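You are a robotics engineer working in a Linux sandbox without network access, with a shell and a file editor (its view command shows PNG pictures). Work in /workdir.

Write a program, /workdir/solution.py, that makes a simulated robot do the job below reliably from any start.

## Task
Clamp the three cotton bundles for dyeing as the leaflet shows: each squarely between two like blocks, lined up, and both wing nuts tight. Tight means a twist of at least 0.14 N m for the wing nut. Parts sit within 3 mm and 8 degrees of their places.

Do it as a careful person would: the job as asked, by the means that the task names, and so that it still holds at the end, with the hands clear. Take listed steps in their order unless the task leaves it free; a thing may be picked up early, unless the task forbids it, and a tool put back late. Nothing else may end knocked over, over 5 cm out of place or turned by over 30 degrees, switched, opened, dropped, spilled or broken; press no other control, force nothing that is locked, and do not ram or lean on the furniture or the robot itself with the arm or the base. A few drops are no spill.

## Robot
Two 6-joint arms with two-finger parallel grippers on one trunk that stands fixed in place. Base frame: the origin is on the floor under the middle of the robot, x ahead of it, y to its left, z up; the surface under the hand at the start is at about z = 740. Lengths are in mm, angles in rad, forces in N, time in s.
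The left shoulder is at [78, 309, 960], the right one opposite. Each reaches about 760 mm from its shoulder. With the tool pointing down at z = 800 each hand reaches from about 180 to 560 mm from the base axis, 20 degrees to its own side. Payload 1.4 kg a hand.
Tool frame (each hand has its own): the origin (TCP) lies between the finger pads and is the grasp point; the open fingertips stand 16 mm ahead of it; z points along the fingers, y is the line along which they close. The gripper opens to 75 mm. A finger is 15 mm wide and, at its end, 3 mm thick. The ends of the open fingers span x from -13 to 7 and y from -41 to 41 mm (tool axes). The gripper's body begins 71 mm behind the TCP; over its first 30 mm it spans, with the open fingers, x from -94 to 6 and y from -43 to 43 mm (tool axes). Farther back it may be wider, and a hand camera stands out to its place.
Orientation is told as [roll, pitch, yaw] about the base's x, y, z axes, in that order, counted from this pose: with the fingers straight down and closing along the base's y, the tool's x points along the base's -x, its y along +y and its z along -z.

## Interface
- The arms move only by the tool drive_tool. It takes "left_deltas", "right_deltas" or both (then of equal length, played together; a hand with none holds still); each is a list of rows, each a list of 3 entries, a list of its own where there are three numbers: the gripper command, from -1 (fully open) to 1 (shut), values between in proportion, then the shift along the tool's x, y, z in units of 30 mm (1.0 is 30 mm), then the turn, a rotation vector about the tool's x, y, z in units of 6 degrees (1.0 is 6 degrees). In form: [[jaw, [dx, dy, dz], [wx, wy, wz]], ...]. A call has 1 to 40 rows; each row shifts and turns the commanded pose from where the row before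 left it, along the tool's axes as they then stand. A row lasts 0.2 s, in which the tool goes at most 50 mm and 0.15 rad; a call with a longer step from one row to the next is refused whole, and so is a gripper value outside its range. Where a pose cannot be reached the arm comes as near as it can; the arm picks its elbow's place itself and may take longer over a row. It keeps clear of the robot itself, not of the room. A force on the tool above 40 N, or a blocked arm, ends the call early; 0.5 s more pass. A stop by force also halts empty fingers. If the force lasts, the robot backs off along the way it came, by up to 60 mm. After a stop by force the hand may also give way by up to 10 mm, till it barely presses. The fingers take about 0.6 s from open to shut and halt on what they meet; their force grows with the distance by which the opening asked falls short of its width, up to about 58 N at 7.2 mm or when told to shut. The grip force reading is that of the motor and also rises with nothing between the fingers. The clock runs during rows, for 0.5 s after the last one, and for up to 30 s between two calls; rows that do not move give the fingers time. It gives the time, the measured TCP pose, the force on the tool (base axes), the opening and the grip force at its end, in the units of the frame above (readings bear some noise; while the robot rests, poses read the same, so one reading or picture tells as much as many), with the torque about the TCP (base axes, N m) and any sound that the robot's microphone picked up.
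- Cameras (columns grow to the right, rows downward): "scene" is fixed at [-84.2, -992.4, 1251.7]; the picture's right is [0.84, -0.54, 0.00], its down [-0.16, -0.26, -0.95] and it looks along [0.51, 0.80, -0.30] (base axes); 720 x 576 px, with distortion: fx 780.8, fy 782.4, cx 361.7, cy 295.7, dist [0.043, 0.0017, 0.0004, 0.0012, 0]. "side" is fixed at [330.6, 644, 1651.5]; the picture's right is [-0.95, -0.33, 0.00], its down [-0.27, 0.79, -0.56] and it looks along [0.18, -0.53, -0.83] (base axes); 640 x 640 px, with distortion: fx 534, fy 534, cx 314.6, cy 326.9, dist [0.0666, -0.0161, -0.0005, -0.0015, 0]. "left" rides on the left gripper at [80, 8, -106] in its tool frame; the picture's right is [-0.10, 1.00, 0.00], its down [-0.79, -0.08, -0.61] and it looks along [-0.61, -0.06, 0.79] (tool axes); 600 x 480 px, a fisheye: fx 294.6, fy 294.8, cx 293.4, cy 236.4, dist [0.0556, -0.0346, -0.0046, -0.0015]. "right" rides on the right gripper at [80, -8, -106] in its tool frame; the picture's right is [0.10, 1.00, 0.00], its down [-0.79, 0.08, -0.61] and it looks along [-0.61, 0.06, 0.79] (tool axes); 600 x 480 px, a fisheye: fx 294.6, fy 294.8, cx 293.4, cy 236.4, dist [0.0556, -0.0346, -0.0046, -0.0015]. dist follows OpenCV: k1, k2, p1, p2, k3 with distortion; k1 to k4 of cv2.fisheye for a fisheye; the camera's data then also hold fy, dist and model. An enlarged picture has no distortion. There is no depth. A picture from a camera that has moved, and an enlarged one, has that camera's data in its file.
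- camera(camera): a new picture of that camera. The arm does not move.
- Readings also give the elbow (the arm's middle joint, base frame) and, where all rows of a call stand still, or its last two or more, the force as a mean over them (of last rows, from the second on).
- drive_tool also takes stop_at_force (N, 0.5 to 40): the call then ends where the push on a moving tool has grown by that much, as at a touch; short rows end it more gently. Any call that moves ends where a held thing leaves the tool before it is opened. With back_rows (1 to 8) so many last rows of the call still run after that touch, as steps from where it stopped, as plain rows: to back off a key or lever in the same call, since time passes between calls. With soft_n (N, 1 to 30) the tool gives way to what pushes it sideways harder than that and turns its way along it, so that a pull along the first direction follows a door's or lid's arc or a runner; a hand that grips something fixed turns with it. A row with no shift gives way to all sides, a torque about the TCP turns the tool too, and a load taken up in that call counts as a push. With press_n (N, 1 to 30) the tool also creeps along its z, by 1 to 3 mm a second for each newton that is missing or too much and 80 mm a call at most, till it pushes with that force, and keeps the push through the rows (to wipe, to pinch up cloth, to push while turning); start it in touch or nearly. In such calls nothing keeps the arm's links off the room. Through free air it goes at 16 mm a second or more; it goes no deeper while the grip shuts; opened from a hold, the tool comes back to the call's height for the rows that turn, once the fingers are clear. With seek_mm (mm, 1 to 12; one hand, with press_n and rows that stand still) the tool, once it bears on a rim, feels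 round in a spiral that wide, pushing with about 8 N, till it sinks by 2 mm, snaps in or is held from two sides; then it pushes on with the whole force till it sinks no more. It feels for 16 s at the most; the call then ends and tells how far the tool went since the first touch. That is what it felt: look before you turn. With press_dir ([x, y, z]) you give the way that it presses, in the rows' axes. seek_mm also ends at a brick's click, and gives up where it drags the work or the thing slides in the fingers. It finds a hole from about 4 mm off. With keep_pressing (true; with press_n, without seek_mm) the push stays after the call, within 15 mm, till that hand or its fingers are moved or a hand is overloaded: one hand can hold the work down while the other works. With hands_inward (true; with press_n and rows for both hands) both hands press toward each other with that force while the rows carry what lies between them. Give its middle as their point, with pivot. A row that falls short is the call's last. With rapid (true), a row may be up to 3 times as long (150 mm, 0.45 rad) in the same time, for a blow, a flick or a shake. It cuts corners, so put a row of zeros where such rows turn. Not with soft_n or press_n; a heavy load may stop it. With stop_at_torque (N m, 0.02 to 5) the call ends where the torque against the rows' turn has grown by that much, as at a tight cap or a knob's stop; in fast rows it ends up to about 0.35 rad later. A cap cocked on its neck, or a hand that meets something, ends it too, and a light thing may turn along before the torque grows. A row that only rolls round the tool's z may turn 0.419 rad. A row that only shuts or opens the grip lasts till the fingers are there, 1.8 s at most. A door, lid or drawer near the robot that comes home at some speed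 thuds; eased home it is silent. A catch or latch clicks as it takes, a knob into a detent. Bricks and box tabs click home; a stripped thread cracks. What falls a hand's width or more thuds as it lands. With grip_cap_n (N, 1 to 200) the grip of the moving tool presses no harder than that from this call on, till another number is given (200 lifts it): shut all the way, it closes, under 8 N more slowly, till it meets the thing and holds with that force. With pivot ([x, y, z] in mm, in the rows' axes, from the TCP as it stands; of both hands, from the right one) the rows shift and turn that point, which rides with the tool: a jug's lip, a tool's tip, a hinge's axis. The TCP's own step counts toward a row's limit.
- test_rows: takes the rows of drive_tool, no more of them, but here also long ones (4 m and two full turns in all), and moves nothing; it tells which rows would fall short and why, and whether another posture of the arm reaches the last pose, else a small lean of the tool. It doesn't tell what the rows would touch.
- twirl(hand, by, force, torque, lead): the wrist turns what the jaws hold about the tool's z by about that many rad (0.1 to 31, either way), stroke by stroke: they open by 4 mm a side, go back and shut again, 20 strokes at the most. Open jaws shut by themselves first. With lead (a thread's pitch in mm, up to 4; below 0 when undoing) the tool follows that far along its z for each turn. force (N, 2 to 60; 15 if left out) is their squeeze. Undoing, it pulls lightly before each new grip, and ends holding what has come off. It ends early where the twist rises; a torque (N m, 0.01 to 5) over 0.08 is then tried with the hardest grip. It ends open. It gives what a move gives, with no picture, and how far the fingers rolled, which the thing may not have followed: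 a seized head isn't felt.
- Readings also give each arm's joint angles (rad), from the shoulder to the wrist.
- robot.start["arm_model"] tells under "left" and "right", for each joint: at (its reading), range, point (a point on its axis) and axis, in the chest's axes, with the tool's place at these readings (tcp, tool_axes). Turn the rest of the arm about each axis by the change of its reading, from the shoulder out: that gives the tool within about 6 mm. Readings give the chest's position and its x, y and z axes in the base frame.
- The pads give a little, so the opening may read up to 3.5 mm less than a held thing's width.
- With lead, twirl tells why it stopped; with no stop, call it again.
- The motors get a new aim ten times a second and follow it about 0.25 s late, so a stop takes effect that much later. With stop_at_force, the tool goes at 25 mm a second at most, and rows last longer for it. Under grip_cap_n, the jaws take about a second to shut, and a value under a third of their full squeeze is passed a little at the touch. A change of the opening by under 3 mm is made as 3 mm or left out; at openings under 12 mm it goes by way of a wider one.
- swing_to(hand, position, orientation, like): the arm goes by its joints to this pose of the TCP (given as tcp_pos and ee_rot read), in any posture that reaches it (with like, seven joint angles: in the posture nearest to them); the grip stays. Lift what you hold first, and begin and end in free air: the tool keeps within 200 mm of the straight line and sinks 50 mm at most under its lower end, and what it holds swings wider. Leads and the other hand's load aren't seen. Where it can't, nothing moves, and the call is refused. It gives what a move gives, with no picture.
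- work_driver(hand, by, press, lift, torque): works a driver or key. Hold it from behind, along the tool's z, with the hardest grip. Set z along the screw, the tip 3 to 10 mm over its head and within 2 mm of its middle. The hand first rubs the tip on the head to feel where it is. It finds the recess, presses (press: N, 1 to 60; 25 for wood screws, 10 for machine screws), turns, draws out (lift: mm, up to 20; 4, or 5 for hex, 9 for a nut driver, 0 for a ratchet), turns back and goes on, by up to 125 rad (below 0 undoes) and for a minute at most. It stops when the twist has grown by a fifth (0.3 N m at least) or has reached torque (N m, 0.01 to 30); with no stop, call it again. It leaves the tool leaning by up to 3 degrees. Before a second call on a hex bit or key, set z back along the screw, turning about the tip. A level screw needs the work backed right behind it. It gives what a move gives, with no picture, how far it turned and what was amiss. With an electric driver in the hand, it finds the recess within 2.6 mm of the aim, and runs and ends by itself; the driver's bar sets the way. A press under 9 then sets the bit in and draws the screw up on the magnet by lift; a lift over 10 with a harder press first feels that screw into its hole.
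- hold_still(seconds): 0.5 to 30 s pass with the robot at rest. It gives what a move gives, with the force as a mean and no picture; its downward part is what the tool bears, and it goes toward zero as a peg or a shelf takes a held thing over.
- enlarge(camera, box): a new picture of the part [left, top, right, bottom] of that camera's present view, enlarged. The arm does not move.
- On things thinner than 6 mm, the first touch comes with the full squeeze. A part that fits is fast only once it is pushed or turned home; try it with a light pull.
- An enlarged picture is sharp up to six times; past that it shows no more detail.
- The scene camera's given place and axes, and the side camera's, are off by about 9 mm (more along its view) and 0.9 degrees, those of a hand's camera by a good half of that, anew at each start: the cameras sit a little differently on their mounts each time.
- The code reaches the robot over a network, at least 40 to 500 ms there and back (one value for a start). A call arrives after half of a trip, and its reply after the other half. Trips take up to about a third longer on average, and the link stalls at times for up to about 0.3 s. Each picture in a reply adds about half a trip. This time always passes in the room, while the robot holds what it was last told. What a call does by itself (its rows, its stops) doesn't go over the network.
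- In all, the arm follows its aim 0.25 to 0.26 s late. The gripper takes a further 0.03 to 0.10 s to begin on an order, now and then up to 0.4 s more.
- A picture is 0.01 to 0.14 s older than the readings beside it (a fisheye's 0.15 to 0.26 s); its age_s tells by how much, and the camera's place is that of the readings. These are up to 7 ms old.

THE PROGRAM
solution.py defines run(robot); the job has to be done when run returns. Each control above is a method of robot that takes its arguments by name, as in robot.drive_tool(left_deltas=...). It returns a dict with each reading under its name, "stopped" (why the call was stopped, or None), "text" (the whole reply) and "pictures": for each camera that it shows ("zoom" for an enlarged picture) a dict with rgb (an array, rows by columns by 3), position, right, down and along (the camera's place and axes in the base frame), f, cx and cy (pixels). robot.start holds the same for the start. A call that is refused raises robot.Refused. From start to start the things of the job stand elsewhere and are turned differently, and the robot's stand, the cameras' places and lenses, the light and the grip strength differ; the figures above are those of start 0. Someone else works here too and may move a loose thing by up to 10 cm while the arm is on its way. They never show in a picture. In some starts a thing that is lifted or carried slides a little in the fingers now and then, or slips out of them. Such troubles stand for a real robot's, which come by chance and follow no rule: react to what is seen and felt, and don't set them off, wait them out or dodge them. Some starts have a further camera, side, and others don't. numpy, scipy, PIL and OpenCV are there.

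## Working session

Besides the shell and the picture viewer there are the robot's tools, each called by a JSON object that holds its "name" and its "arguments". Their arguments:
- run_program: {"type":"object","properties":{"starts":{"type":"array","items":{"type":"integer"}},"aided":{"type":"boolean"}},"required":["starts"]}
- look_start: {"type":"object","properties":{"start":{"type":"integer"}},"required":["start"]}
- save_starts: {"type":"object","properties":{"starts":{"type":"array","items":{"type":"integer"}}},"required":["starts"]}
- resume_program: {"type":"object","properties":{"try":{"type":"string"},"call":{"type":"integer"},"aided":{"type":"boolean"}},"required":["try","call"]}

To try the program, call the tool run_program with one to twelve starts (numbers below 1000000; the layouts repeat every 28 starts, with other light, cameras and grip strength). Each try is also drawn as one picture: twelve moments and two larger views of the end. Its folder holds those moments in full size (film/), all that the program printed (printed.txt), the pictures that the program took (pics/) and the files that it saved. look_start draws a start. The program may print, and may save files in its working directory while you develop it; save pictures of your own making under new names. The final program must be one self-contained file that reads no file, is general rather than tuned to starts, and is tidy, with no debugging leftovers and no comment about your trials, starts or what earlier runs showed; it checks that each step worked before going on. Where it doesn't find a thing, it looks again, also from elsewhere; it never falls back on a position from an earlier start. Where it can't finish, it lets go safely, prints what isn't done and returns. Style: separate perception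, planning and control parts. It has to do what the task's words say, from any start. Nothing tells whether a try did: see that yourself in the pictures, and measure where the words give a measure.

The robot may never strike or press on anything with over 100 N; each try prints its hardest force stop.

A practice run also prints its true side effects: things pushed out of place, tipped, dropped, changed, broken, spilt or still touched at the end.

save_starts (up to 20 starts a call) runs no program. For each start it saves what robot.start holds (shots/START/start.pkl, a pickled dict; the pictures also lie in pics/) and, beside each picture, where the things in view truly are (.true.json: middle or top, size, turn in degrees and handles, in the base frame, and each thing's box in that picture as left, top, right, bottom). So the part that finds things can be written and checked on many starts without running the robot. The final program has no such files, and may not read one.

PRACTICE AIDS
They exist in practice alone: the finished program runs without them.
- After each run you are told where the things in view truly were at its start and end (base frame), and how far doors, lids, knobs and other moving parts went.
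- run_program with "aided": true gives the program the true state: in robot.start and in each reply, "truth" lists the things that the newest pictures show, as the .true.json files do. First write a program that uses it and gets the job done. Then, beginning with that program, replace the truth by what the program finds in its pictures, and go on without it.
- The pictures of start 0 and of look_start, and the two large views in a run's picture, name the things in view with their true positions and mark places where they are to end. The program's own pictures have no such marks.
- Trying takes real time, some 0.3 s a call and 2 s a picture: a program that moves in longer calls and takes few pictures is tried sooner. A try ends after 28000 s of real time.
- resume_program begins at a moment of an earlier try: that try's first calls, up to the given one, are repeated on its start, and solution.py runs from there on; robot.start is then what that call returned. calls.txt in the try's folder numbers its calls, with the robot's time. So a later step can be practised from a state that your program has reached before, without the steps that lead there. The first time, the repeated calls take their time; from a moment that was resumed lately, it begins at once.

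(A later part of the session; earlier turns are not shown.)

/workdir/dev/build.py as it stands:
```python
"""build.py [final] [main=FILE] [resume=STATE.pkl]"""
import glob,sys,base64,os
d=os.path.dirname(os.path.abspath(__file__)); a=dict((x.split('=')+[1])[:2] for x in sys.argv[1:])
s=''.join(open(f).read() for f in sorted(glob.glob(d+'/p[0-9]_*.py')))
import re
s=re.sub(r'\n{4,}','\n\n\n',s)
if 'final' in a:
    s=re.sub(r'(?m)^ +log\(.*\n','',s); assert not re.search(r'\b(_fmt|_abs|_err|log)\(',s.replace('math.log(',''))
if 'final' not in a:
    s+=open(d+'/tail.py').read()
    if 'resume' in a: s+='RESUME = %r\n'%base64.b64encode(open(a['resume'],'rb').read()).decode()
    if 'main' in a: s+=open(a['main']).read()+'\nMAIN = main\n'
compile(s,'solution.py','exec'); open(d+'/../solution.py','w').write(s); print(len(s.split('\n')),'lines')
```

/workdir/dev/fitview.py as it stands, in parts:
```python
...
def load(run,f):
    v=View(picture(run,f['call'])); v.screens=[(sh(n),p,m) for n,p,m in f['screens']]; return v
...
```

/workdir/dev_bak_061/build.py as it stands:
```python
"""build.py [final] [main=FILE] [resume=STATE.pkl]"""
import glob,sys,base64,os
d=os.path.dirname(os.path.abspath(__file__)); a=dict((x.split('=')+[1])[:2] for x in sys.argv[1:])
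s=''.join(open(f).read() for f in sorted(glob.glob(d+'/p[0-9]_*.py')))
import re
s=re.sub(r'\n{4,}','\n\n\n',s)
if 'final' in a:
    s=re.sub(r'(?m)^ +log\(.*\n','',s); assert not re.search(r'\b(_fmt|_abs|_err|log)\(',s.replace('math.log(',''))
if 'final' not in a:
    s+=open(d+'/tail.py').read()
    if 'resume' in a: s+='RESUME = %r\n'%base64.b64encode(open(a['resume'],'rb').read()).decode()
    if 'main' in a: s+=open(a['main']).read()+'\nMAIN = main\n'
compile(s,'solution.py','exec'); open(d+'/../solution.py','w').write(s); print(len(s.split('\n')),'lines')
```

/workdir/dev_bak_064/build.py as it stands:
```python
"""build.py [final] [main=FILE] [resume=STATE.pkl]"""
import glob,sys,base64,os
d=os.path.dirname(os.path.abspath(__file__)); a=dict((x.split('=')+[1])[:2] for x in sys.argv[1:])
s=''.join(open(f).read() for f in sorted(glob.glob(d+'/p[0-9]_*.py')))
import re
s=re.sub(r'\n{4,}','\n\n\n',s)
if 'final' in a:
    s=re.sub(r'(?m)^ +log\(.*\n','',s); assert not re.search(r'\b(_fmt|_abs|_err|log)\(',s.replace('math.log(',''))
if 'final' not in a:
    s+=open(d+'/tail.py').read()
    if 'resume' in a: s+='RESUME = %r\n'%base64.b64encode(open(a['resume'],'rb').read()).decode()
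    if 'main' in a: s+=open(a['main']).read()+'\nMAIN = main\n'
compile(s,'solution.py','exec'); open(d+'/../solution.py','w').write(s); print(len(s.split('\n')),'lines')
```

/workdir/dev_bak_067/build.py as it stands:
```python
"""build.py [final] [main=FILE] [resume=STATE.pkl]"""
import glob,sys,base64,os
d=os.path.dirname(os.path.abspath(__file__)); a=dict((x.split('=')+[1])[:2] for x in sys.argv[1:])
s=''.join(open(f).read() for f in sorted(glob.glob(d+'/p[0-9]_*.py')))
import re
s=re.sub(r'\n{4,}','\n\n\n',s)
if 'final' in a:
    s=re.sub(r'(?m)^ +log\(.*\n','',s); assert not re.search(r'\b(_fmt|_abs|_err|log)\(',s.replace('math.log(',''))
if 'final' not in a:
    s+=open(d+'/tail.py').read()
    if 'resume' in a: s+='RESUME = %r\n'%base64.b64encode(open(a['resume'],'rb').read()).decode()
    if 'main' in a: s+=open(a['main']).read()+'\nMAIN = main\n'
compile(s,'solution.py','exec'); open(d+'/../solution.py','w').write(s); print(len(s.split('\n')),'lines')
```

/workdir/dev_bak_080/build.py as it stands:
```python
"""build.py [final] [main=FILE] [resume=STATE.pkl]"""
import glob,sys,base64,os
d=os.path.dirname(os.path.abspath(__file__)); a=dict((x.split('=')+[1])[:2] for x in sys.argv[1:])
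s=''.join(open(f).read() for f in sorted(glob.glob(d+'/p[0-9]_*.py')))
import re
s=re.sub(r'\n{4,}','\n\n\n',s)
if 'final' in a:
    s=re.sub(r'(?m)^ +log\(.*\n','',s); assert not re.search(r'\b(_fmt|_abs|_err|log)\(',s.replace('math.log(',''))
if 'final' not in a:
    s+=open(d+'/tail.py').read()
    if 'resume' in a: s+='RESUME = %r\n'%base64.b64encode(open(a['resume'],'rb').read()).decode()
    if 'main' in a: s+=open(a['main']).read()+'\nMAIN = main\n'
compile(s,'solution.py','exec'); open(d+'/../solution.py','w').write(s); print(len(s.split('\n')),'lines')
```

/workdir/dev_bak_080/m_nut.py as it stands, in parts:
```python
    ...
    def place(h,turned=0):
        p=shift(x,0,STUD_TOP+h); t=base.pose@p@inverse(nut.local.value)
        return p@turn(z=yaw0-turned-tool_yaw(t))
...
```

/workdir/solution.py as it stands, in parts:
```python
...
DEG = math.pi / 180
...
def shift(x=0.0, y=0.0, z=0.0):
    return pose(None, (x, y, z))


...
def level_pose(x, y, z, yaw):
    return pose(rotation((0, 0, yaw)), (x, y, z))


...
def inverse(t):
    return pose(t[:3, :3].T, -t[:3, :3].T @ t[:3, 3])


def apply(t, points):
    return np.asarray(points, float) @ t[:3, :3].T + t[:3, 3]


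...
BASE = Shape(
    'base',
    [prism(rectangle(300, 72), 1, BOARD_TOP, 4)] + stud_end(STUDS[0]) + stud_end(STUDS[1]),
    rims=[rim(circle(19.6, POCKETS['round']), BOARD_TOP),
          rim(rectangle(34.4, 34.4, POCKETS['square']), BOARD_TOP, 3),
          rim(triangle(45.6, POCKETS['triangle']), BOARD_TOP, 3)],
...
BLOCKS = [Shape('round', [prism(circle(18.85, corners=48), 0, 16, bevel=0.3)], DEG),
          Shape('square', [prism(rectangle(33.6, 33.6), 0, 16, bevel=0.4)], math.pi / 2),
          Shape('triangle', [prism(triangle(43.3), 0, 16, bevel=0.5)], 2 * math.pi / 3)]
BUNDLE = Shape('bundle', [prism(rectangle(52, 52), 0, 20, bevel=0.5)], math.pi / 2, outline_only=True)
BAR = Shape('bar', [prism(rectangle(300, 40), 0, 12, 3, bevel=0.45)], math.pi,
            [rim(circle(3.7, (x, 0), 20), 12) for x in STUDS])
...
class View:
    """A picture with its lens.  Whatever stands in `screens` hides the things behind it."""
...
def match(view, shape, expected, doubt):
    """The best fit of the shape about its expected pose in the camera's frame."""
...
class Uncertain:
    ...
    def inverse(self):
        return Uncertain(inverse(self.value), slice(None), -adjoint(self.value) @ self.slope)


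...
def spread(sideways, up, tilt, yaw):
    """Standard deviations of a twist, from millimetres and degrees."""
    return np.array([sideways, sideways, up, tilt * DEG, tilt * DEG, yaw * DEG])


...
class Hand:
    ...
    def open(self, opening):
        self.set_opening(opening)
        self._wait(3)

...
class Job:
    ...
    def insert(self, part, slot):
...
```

View /workdir/m.png

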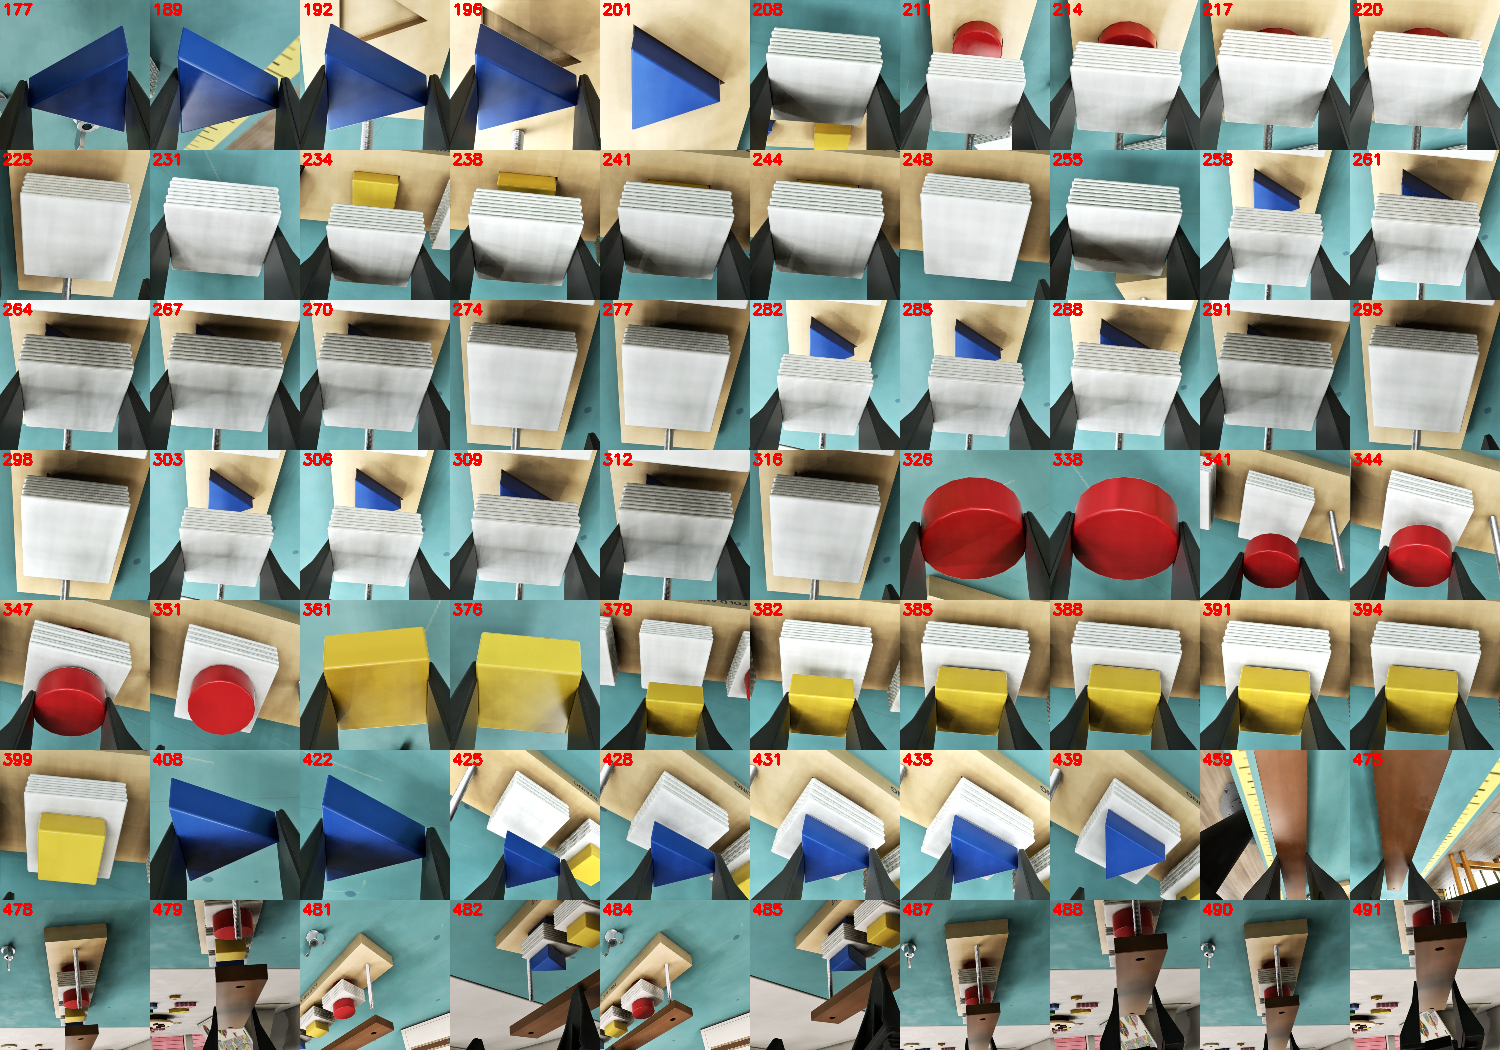

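```bash
cd /workdir; export OMP_NUM_THREADS=1 OPENBLAS_NUM_THREADS=1; ls runs/091_start337/pics | grep png | awk -F_ '$1>=300 && $1<=445' | tr '\n' ' '; cat runs/091_start337/pics/438_right.json; sed -n 1,40p dev/fitview.py; cat dev/tail.py | head -120
```

```text
303_zoom.png 305_right.png 306_zoom.png 308_right.png 309_zoom.png 311_right.png 312_zoom.png 315_right.png 316_zoom.png 319_left.png 325_left.png 326_zoom.png 334_right.png 338_zoom.png 340_right.png 341_zoom.png 343_right.png 344_zoom.png 346_right.png 347_zoom.png 350_right.png 351_zoom.png 355_left.png 360_left.png 361_zoom.png 370_right.png 372_right.png 376_zoom.png 378_right.png 379_zoom.png 381_right.png 382_zoom.png 384_right.png 385_zoom.png 387_right.png 388_zoom.png 390_right.png 391_zoom.png 393_right.png 394_zoom.png 398_right.png 399_zoom.png 402_left.png 407_left.png 408_zoom.png 416_right.png 418_right.png 422_zoom.png 424_right.png 425_zoom.png 427_right.png 428_zoom.png 430_right.png 431_zoom.png 434_right.png 435_zoom.png 438_right.png 439_zoom.png 442_left.png 444_left.png {"position": [433.2, -332.5, 937.7], "right": [-0.8381, 0.5454, 0.0], "down": [0.3532, 0.5427, 0.762], "along": [0.4156, 0.6387, -0.6476], "f": 294.6, "cx": 293.4, "cy": 236.4, "fy": 294.8, "dist": [0.0556, -0.0346, -0.0046, -0.0015], "model": "fisheye", "age_s": 0.197}"""fitview.py RUNFOLDER fit numbers... [refit] -> m.png (magenta/green: fit; yellow: expected)"""
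from lib import *
import json
from PIL import Image
SH={s.name:s for s in BLOCKS+[BUNDLE,BAR,BASE,NUT,PALM,gripper_shape(39)]}
sh=lambda n: SH[n] if isinstance(n,str) else finger_shape(n)
def picture(run,call):
    calls=[int(l.split()[0]) for l in open(run+'/calls.txt') if l.split()[-1] in('camera','enlarge')]
    fs=sorted((f for f in glob.glob(run+'/pics/*.png') if not os.path.basename(f).startswith('000')),key=lambda f:int(os.path.basename(f).split('_')[0]))
    f=fs[calls.index(call)-len(calls)]; j=json.load(open(f[:-3]+'json')); j['rgb']=np.array(Image.open(f).convert('RGB')); return j
def load(run,f):
    v=View(picture(run,f['call'])); v.screens=[(sh(n),p,m) for n,p,m in f['screens']]; return v
def folder(x): return x if '/' in x else glob.glob(f'/workdir/runs/{x}*')[0]
if __name__=='__main__':
    run=folder(sys.argv[1]); F=pickle.load(open(run+'/fits.pkl','rb')); ims=[]; A=sys.argv[2:]
    for i in [int(x) for x in A if x.isdigit()]:
        f=F[i]; v=load(run,f); s=sh(f['shape']); place,sup=f['place'],f['support']
        if 'refit' in A: fit=match(v,s,f['expected'],f['doubt']); place,sup=fit.place,fit.support
        e=project_edges(v,s,place); ext=np.ptp(e.uv,axis=0).max() if len(e.uv) else 600; S=int(np.clip(450/ext,1,8))
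        im=overlay(v,[(s,place)] if 'bare' not in A else [],S=S,crop=None if 'full' in A or 'bare' in A else 60); im=cv2.resize(im,(600,int(600*im.shape[0]/im.shape[1])))
        cv2.putText(im,'#%d c%d %s %.2f'%(i,f['call'],f['shape'],sup),(4,22),0,.7,(255,0,0),2); ims.append(im)
    mont(ims,cols=min(3,len(ims)),w=600 if len(ims)<7 else 480)


# ---------------------------------------------------------------- development only
import pickle as _pickle, time as _time, traceback as _tb
np.set_printoptions(precision=1, suppress=True, linewidth=200)
_LOG = open('log.txt', 'w'); _FITS = []; _TRUTHS = []; _TRACE = []; _ST = dict(call=0, truth=None, t=0)
def log(*a): print('[%d %.0fs]' % (_ST['call'], _ST['t']), *a, file=_LOG, flush=True)
def _fmt(t): return '(%.1f %.1f %.1f|%.1f %.1f %.1f)' % (*t[:3], *(t[3:] / DEG))
def _abs(p): return '(%.1f %.1f %.1f yaw %.1f tilt %.1f)' % (*p[:3, 3], yaw_of(p) / DEG, tilt_of(p) / DEG)
class _Proxy:
    def __init__(s, robot): s._r = robot; s.start = robot.start; s.Refused = robot.Refused
    def __getattr__(s, name):
        def call(**k):
            _ST['call'] += 1
            try: r = getattr(s._r, name)(**k)
            except Exception as e: log('REFUSED', name, e); raise
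            if r.get('truth'): _ST['truth'] = r['truth']
            if 'time' in r: _ST['t'] = r['time']
            _TRACE.append((_ST['call'], name, {a: b for a, b in r.items() if a not in ('pictures', 'text')}, list(r.get('pictures', {})), {a: b for a, b in k.items() if 'deltas' not in a}))
            if name not in ('camera', 'enlarge'):
                h = 'left' if 'left_deltas' in k or k.get('hand') == 'left' else 'right'
                o = {a: b for a, b in k.items() if 'deltas' not in a}
                log(name, h, len(k.get(h + '_deltas', [])), o or '', r.get(h + '_tcp_pos'), 'F', r.get(h + '_mean force') or r.get(h + '_force'), 'T', r.get(h + '_wrist_torque'), 'w', r.get(h + '_grip_width'), r.get(h + '_gripper_force'), 'J', ' '.join('%.2f' % x for x in r.get(h + '_joint angles') or r.get(h + '_joint_angles') or []), r['stopped'] or '',
                    *[l for l in r['text'].split('\n') if (':' not in l[:26] and 'joints allow' not in l) or 'sound' in l.lower() or 'heard' in l.lower()][:3])
            return r
        return call
def _true(part):
    T = _ST['truth']
    if not T: return None
    if isinstance(T, dict): T = T['things']
    c = [t for t in T if part.shape.name in t['name'].split()]
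    if not c: return None
    t = min(c, key=lambda t: length(np.array(t['centre']) - part.position - (0, 0, part.shape.height / 2)))
    z = t['foot_top_z'][0] if not t.get('tilt') or part.shape is BASE else t['centre'][2] - part.shape.height / 2
    return level_pose(*(np.array(t['centre']) - 6.25 * ('triangle' in t['name']) * heading((t['yaw'] + 90) * DEG))[:2], z, t['yaw'] * DEG), t.get('tilt', 0)
def _err(job, part):
    t = _true(part)
    if t is None: return ''
    d = part.position - t[0][:3, 3]; out = 'err %s %.1f' % (d, wrap(yaw_of(part.pose) - yaw_of(t[0]), part.shape.symmetry) / DEG)
    b = _true(job.base)
    if b is not None and part is not job.base and part.holder is not None:
        a = inverse(job.base.pose) @ part.pose; c = inverse(b[0]) @ t[0]
        out = 'onbase est %s true %s %s' % (_abs(a), _abs(c), t[1])
    return out
_match = match
def match(view, shape, expected, doubt):
    fit = _match(view, shape, expected, doubt)
    nm = lambda s: s.name if s.name != 'finger' else round(np.abs(s.corners[:, 1]).min() * 2)
    _FITS.append(dict(call=getattr(view, 'call', 0), shape=nm(shape), expected=expected, doubt=doubt, screens=[(nm(s), p, m) for s, p, m in view.screens], place=fit.place, support=fit.support, shown=fit.shown))
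    return fit
def _wrap(cls, name, after):
    f = getattr(cls, name)
    def g(self, *a, **k):
        r = f(self, *a, **k); after(self, r, *a); return r
    setattr(cls, name, g)
_wrap(Scene, '_view', lambda s, v, *a: setattr(v, 'call', _ST['call']))
def _m(tag):
    def after(s, ok, view, part, *a):
        f = _FITS[-1]
        log(' ', tag, '#%d' % (len(_FITS) - 1), part.shape.name, s.parts.index(part), 'OK' if ok else 'FAIL', 'sup %.2f shown %.2f d %.0f' % (f['support'], f['shown'], length(f['place'][:3, 3])), _fmt(twist_between(f['expected'], f['place'])), _err(s, part) if ok else '')
    return after
_wrap(Scene, 'measure', _m('measure')); _wrap(Scene, '_adopt', _m('adopt'))
_wrap(Scene, 'calibrate_camera', lambda s, ok, arm: log('calibrate', arm.calibrated, '%.2f' % max(f['support'] for f in _FITS[-7:]), _fmt(twist_between(np.eye(4), arm.mount.value))))
def _state(job):
    s = job.scene; H = [None, s.base] + s.arms
    return dict(cov=s.estimate.covariance.copy(), values=[u.value for u in s.estimate.unknowns], parts=[(H.index(p.holder), p.found) for p in s.parts], table=s.table_outline, sights=[(s.arms.index(a), r, x) for a, r, x in s.table_sights], depth=s.table_depth,
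                arms=[(a.read, a.lens, a.opening, job.hands[a].jaw) for a in s.arms], slots=[s.parts.index(x.part) if x.part else None for x in getattr(job, 'slots', [])],
                lenses={a.name: {k: v for k, v in job.scene.robot.start['pictures'][a.name].items() if k != 'rgb'} for a in s.arms}, call=_ST['call'])
def _restore(job, st):
    s = job.scene; H = [None, s.base] + s.arms
    s.estimate.covariance[:] = st['cov']; s.table_outline = st['table']; s.table_depth = st.get('depth', 660); s.table_sights = [(s.arms[a], r, x) for a, r, x in st.get('sights', [])]
    for u, v in zip(s.estimate.unknowns, st['values']): u.value = v
    for p, (h, f) in zip(s.parts, st['parts']): p.holder, p.found = H[h], f
    for a, (r, l, o, j) in zip(s.arms, st['arms']): a.read, a.lens, a.opening, job.hands[a].jaw = r, l, o, j
    for x, i in zip(getattr(job, 'slots', []), st['slots']):
        x.part = None if i is None else s.parts[i]
        if x.part:
            x.part.settled = x.shape is not NUT
            if x.is_pocket: x.part.local.reset(x.shape.turned_like(x.place, x.part.local.value), SEATED)
def checkpoint(job, tag):
    _pickle.dump(_state(job), open('state_%04d.pkl' % _ST['call'], 'wb')); log('CHECKPOINT', tag)
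def report(job):
    for a in job.scene.arms: log(a.name, 'errors', a.errors.value[:12] / DEG, a.errors.value[12:])
    for i, p in enumerate(job.scene.parts): log(i, p.shape.name, _abs(p.pose) if p.found else 'MISSING')
def _trace(name):
    if not hasattr(Job, name): return
    f = getattr(Job, name)
    def g(self, *a, **k):
        d = lambda x: '%s%d' % (x.shape.name, self.scene.parts.index(x)) if isinstance(x, Part) else getattr(x, 'label', None) or (x.arm.name if hasattr(x, 'arm') else '')
        if name in ('fit_bar', 'start_nut', 'tighten'): verdict(self, self.scene.robot, False)
        if name in CHECKPOINTS: checkpoint(self, name + ' ' + ' '.join(map(d, a)))
        else: log('>', name, *map(d, a))
        try: return f(self, *a, **k)
        except Trouble as e: log('TROUBLE in', name, e); raise
    setattr(Job, name, g)
CHECKPOINTS = ['fill', 'slide_base', 'tighten', 'draw_in']
for _n in CHECKPOINTS + ['survey', 'review', 'supply', 'take', 'set_down', 'recover', 'bring', 'insert', 'start_nut', 'fit_bar']: _trace(_n)
def verdict(job, px, show=True):
    """True errors of the parts on the base, from the practice aid."""
    if not _ST['truth']: return
    T = px.camera(camera='scene').get('truth'); T = T['things'] if isinstance(T, dict) else T
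    b = [t for t in T if 'base' in t['name'].split()][0]; B = level_pose(*b['centre'][:2], TABLE_Z, b['yaw'] * DEG)
    e = job.base.pose; dy = wrap(yaw_of(e) - yaw_of(B), math.pi)
    def centroid(t):
        c = np.array(t['centre'], float)
        return c - 6.25 * heading((t['yaw'] + 90) * DEG) if 'triangle' in t['name'] else c
    B = level_pose(*b['centre'][:2], TABLE_Z, yaw_of(e) - dy); out = []
    for s in job.slots:
        c = [(t, apply(inverse(B), centroid(t)) - s.place[:3, 3] - (0, 0, s.shape.height / 2)) for t in T if s.shape.name in t['name'].split()]
        if not c or s.part is None: continue
        t, d = min(c, key=lambda o: length(o[1]))
        out.append('%s(%.0f %.0f|%.0f)' % (s.shape.name[:2], d[0], d[1], wrap(t['yaw'] * DEG - yaw_of(B), s.shape.symmetry) / DEG if s.shape is not NUT else t['centre'][2]))
        if show: log('true', s.label, d, 'est', _fmt(twist_between(s.shape.turned_like(s.place, s.part.local.value), s.part.local.value)))
    log('VERDICT', *out); _TRUTHS.append((_ST['call'], T)); _pickle.dump(_TRUTHS, open('truths.pkl', 'wb'))
    if show: print(*out)
RESUME = None; MAIN = None
def run(robot):
    px = _Proxy(robot); t0 = _time.process_time()
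    if RESUME:
        st = _pickle.loads(__import__('base64').b64decode(RESUME)); _ST['call'] = st['call']
```

```bash
cd /workdir; export OMP_NUM_THREADS=1 OPENBLAS_NUM_THREADS=1; cat > /tmp/f.py <<'E'
import sys, json, numpy as np
sys.path.insert(0,'/workdir')
from solution import *
from PIL import Image
np.set_printoptions(precision=1,suppress=True)
def pic(n):
    import glob
    f=glob.glob('/workdir/runs/091_start337/pics/%d_*.png'%n)[0]; j=json.load(open(f[:-3]+'json')); j['rgb']=np.array(Image.open(f).convert('RGB')); return j
for n,upper,bar in [(273,0,0),(294,0,0),(315,0,0),(378,0,0),(398,1,0),(424,1,0),(427,1,0),(438,2,0),(867,2,1),(870,2,1)]:
  try: v=View(pic(n))
  except Exception as e: print(n,'none'); continue
  best=None
  for yaw in (-80,-86,-74,-92):
   for dx,dy in ((0,0),(15,0),(-15,0),(0,15),(0,-15)):
    B=inverse(v.pose)@level_pose(463+dx,-178+dy,740,yaw*DEG)
    def scr(B,skip=None):
        s=[(BUNDLE,B@shift(x,0,28),1.5) for x in (-76,0,76) if x!=skip]
        if upper: s+= [(BLOCKS[0],B@shift(-76,0,48),1.5),(BLOCKS[1],B@shift(0,0,48),1.5)]
        if upper>1: s+=[(BLOCKS[2],B@shift(76,-4,48),1.5)]
        if bar: s+=[(BAR,B@shift(0,0,64),1.5)]
        return s
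    v.screens=scr(B)
    f=match(v,BASE,B,np.diag(spread(8,6,3,4)**2))
    if best is None or f.support>best.support: best=f
  B=best.place
  for _ in range(2):
    v.screens=scr(B); f=match(v,BASE,B,np.diag(spread(1.5,1.5,.7,.7)**2)); B=f.place
  out=[]
  for x in (-76,0,76):
    v.screens=scr(B,x)
    g=match(v,BUNDLE,B@shift(x,0,28),np.diag(spread(3,.1,.1,3)**2))
    out.append('%s s%.2f/%.2f'%(apply(inverse(B),g.place[:3,3])[:2]-(x,0),g.support,g.shown))
  print(n,'base %.2f/%.2f'%(f.support,f.shown),'sd x %.1f'%math.sqrt(np.linalg.inv(f.information+1e-6*np.eye(6))[0,0]),*out)
E
python /tmp/f.py
```

```text
273 base 0.96/0.27 sd x 1.4 [-0. -0.] s0.00/0.00 [ 1.3 -0.6] s0.99/0.58 [-1.9 -2.2] s0.89/1.00
294 base 0.82/0.23 sd x 1.2 [0. 0.] s0.00/0.00 [ 4.9 -4.4] s0.48/0.85 [-16.4  -4.5] s0.69/0.71
315 base 0.79/0.23 sd x 2.2 [-0.  0.] s0.00/0.00 [-8.9 -4.7] s0.70/0.52 [-10.   -0.4] s0.70/0.77
378 base 0.93/0.62 sd x 0.2 [0.4 0.1] s0.70/1.00 [ 0.3 -0.6] s0.76/1.00 [-1.2  0.6] s0.85/1.00
398 base 0.93/0.61 sd x 0.3 [0.3 0. ] s0.91/0.74 [ 0.3 -0.7] s0.96/0.83 [-1.   0.6] s0.85/1.00
424 base 0.90/0.57 sd x 0.4 [-0.4  0.4] s0.93/0.62 [-0.5 -0.6] s0.83/0.68 [-1.4  0.9] s0.73/1.00
427 base 0.93/0.57 sd x 0.4 [0.5 0.2] s0.89/0.52 [-0.1 -0.7] s0.78/0.69 [-1.   0.8] s0.68/1.00
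438 base 0.93/0.57 sd x 0.5 [0.5 0.2] s0.87/0.54 [-0.2 -0.6] s0.92/0.69 [-1.1  0.6] s0.90/0.83
867 base 0.76/0.45 sd x 0.6 [-8.8  1.5] s0.40/0.37 [0.4 2.6] s0.38/0.37 [-13.3   4.3] s0.84/0.35
870 base 0.83/0.45 sd x 0.4 [-10.9   1.9] s0.86/0.37 [-7.7  2. ] s0.92/0.37 [-4.3  4. ] s0.76/0.41
```

```bash
cd /workdir/dev; python build.py; cd ..; wc -l solution.py
```

```text
2612 lines
2611 solution.py
```

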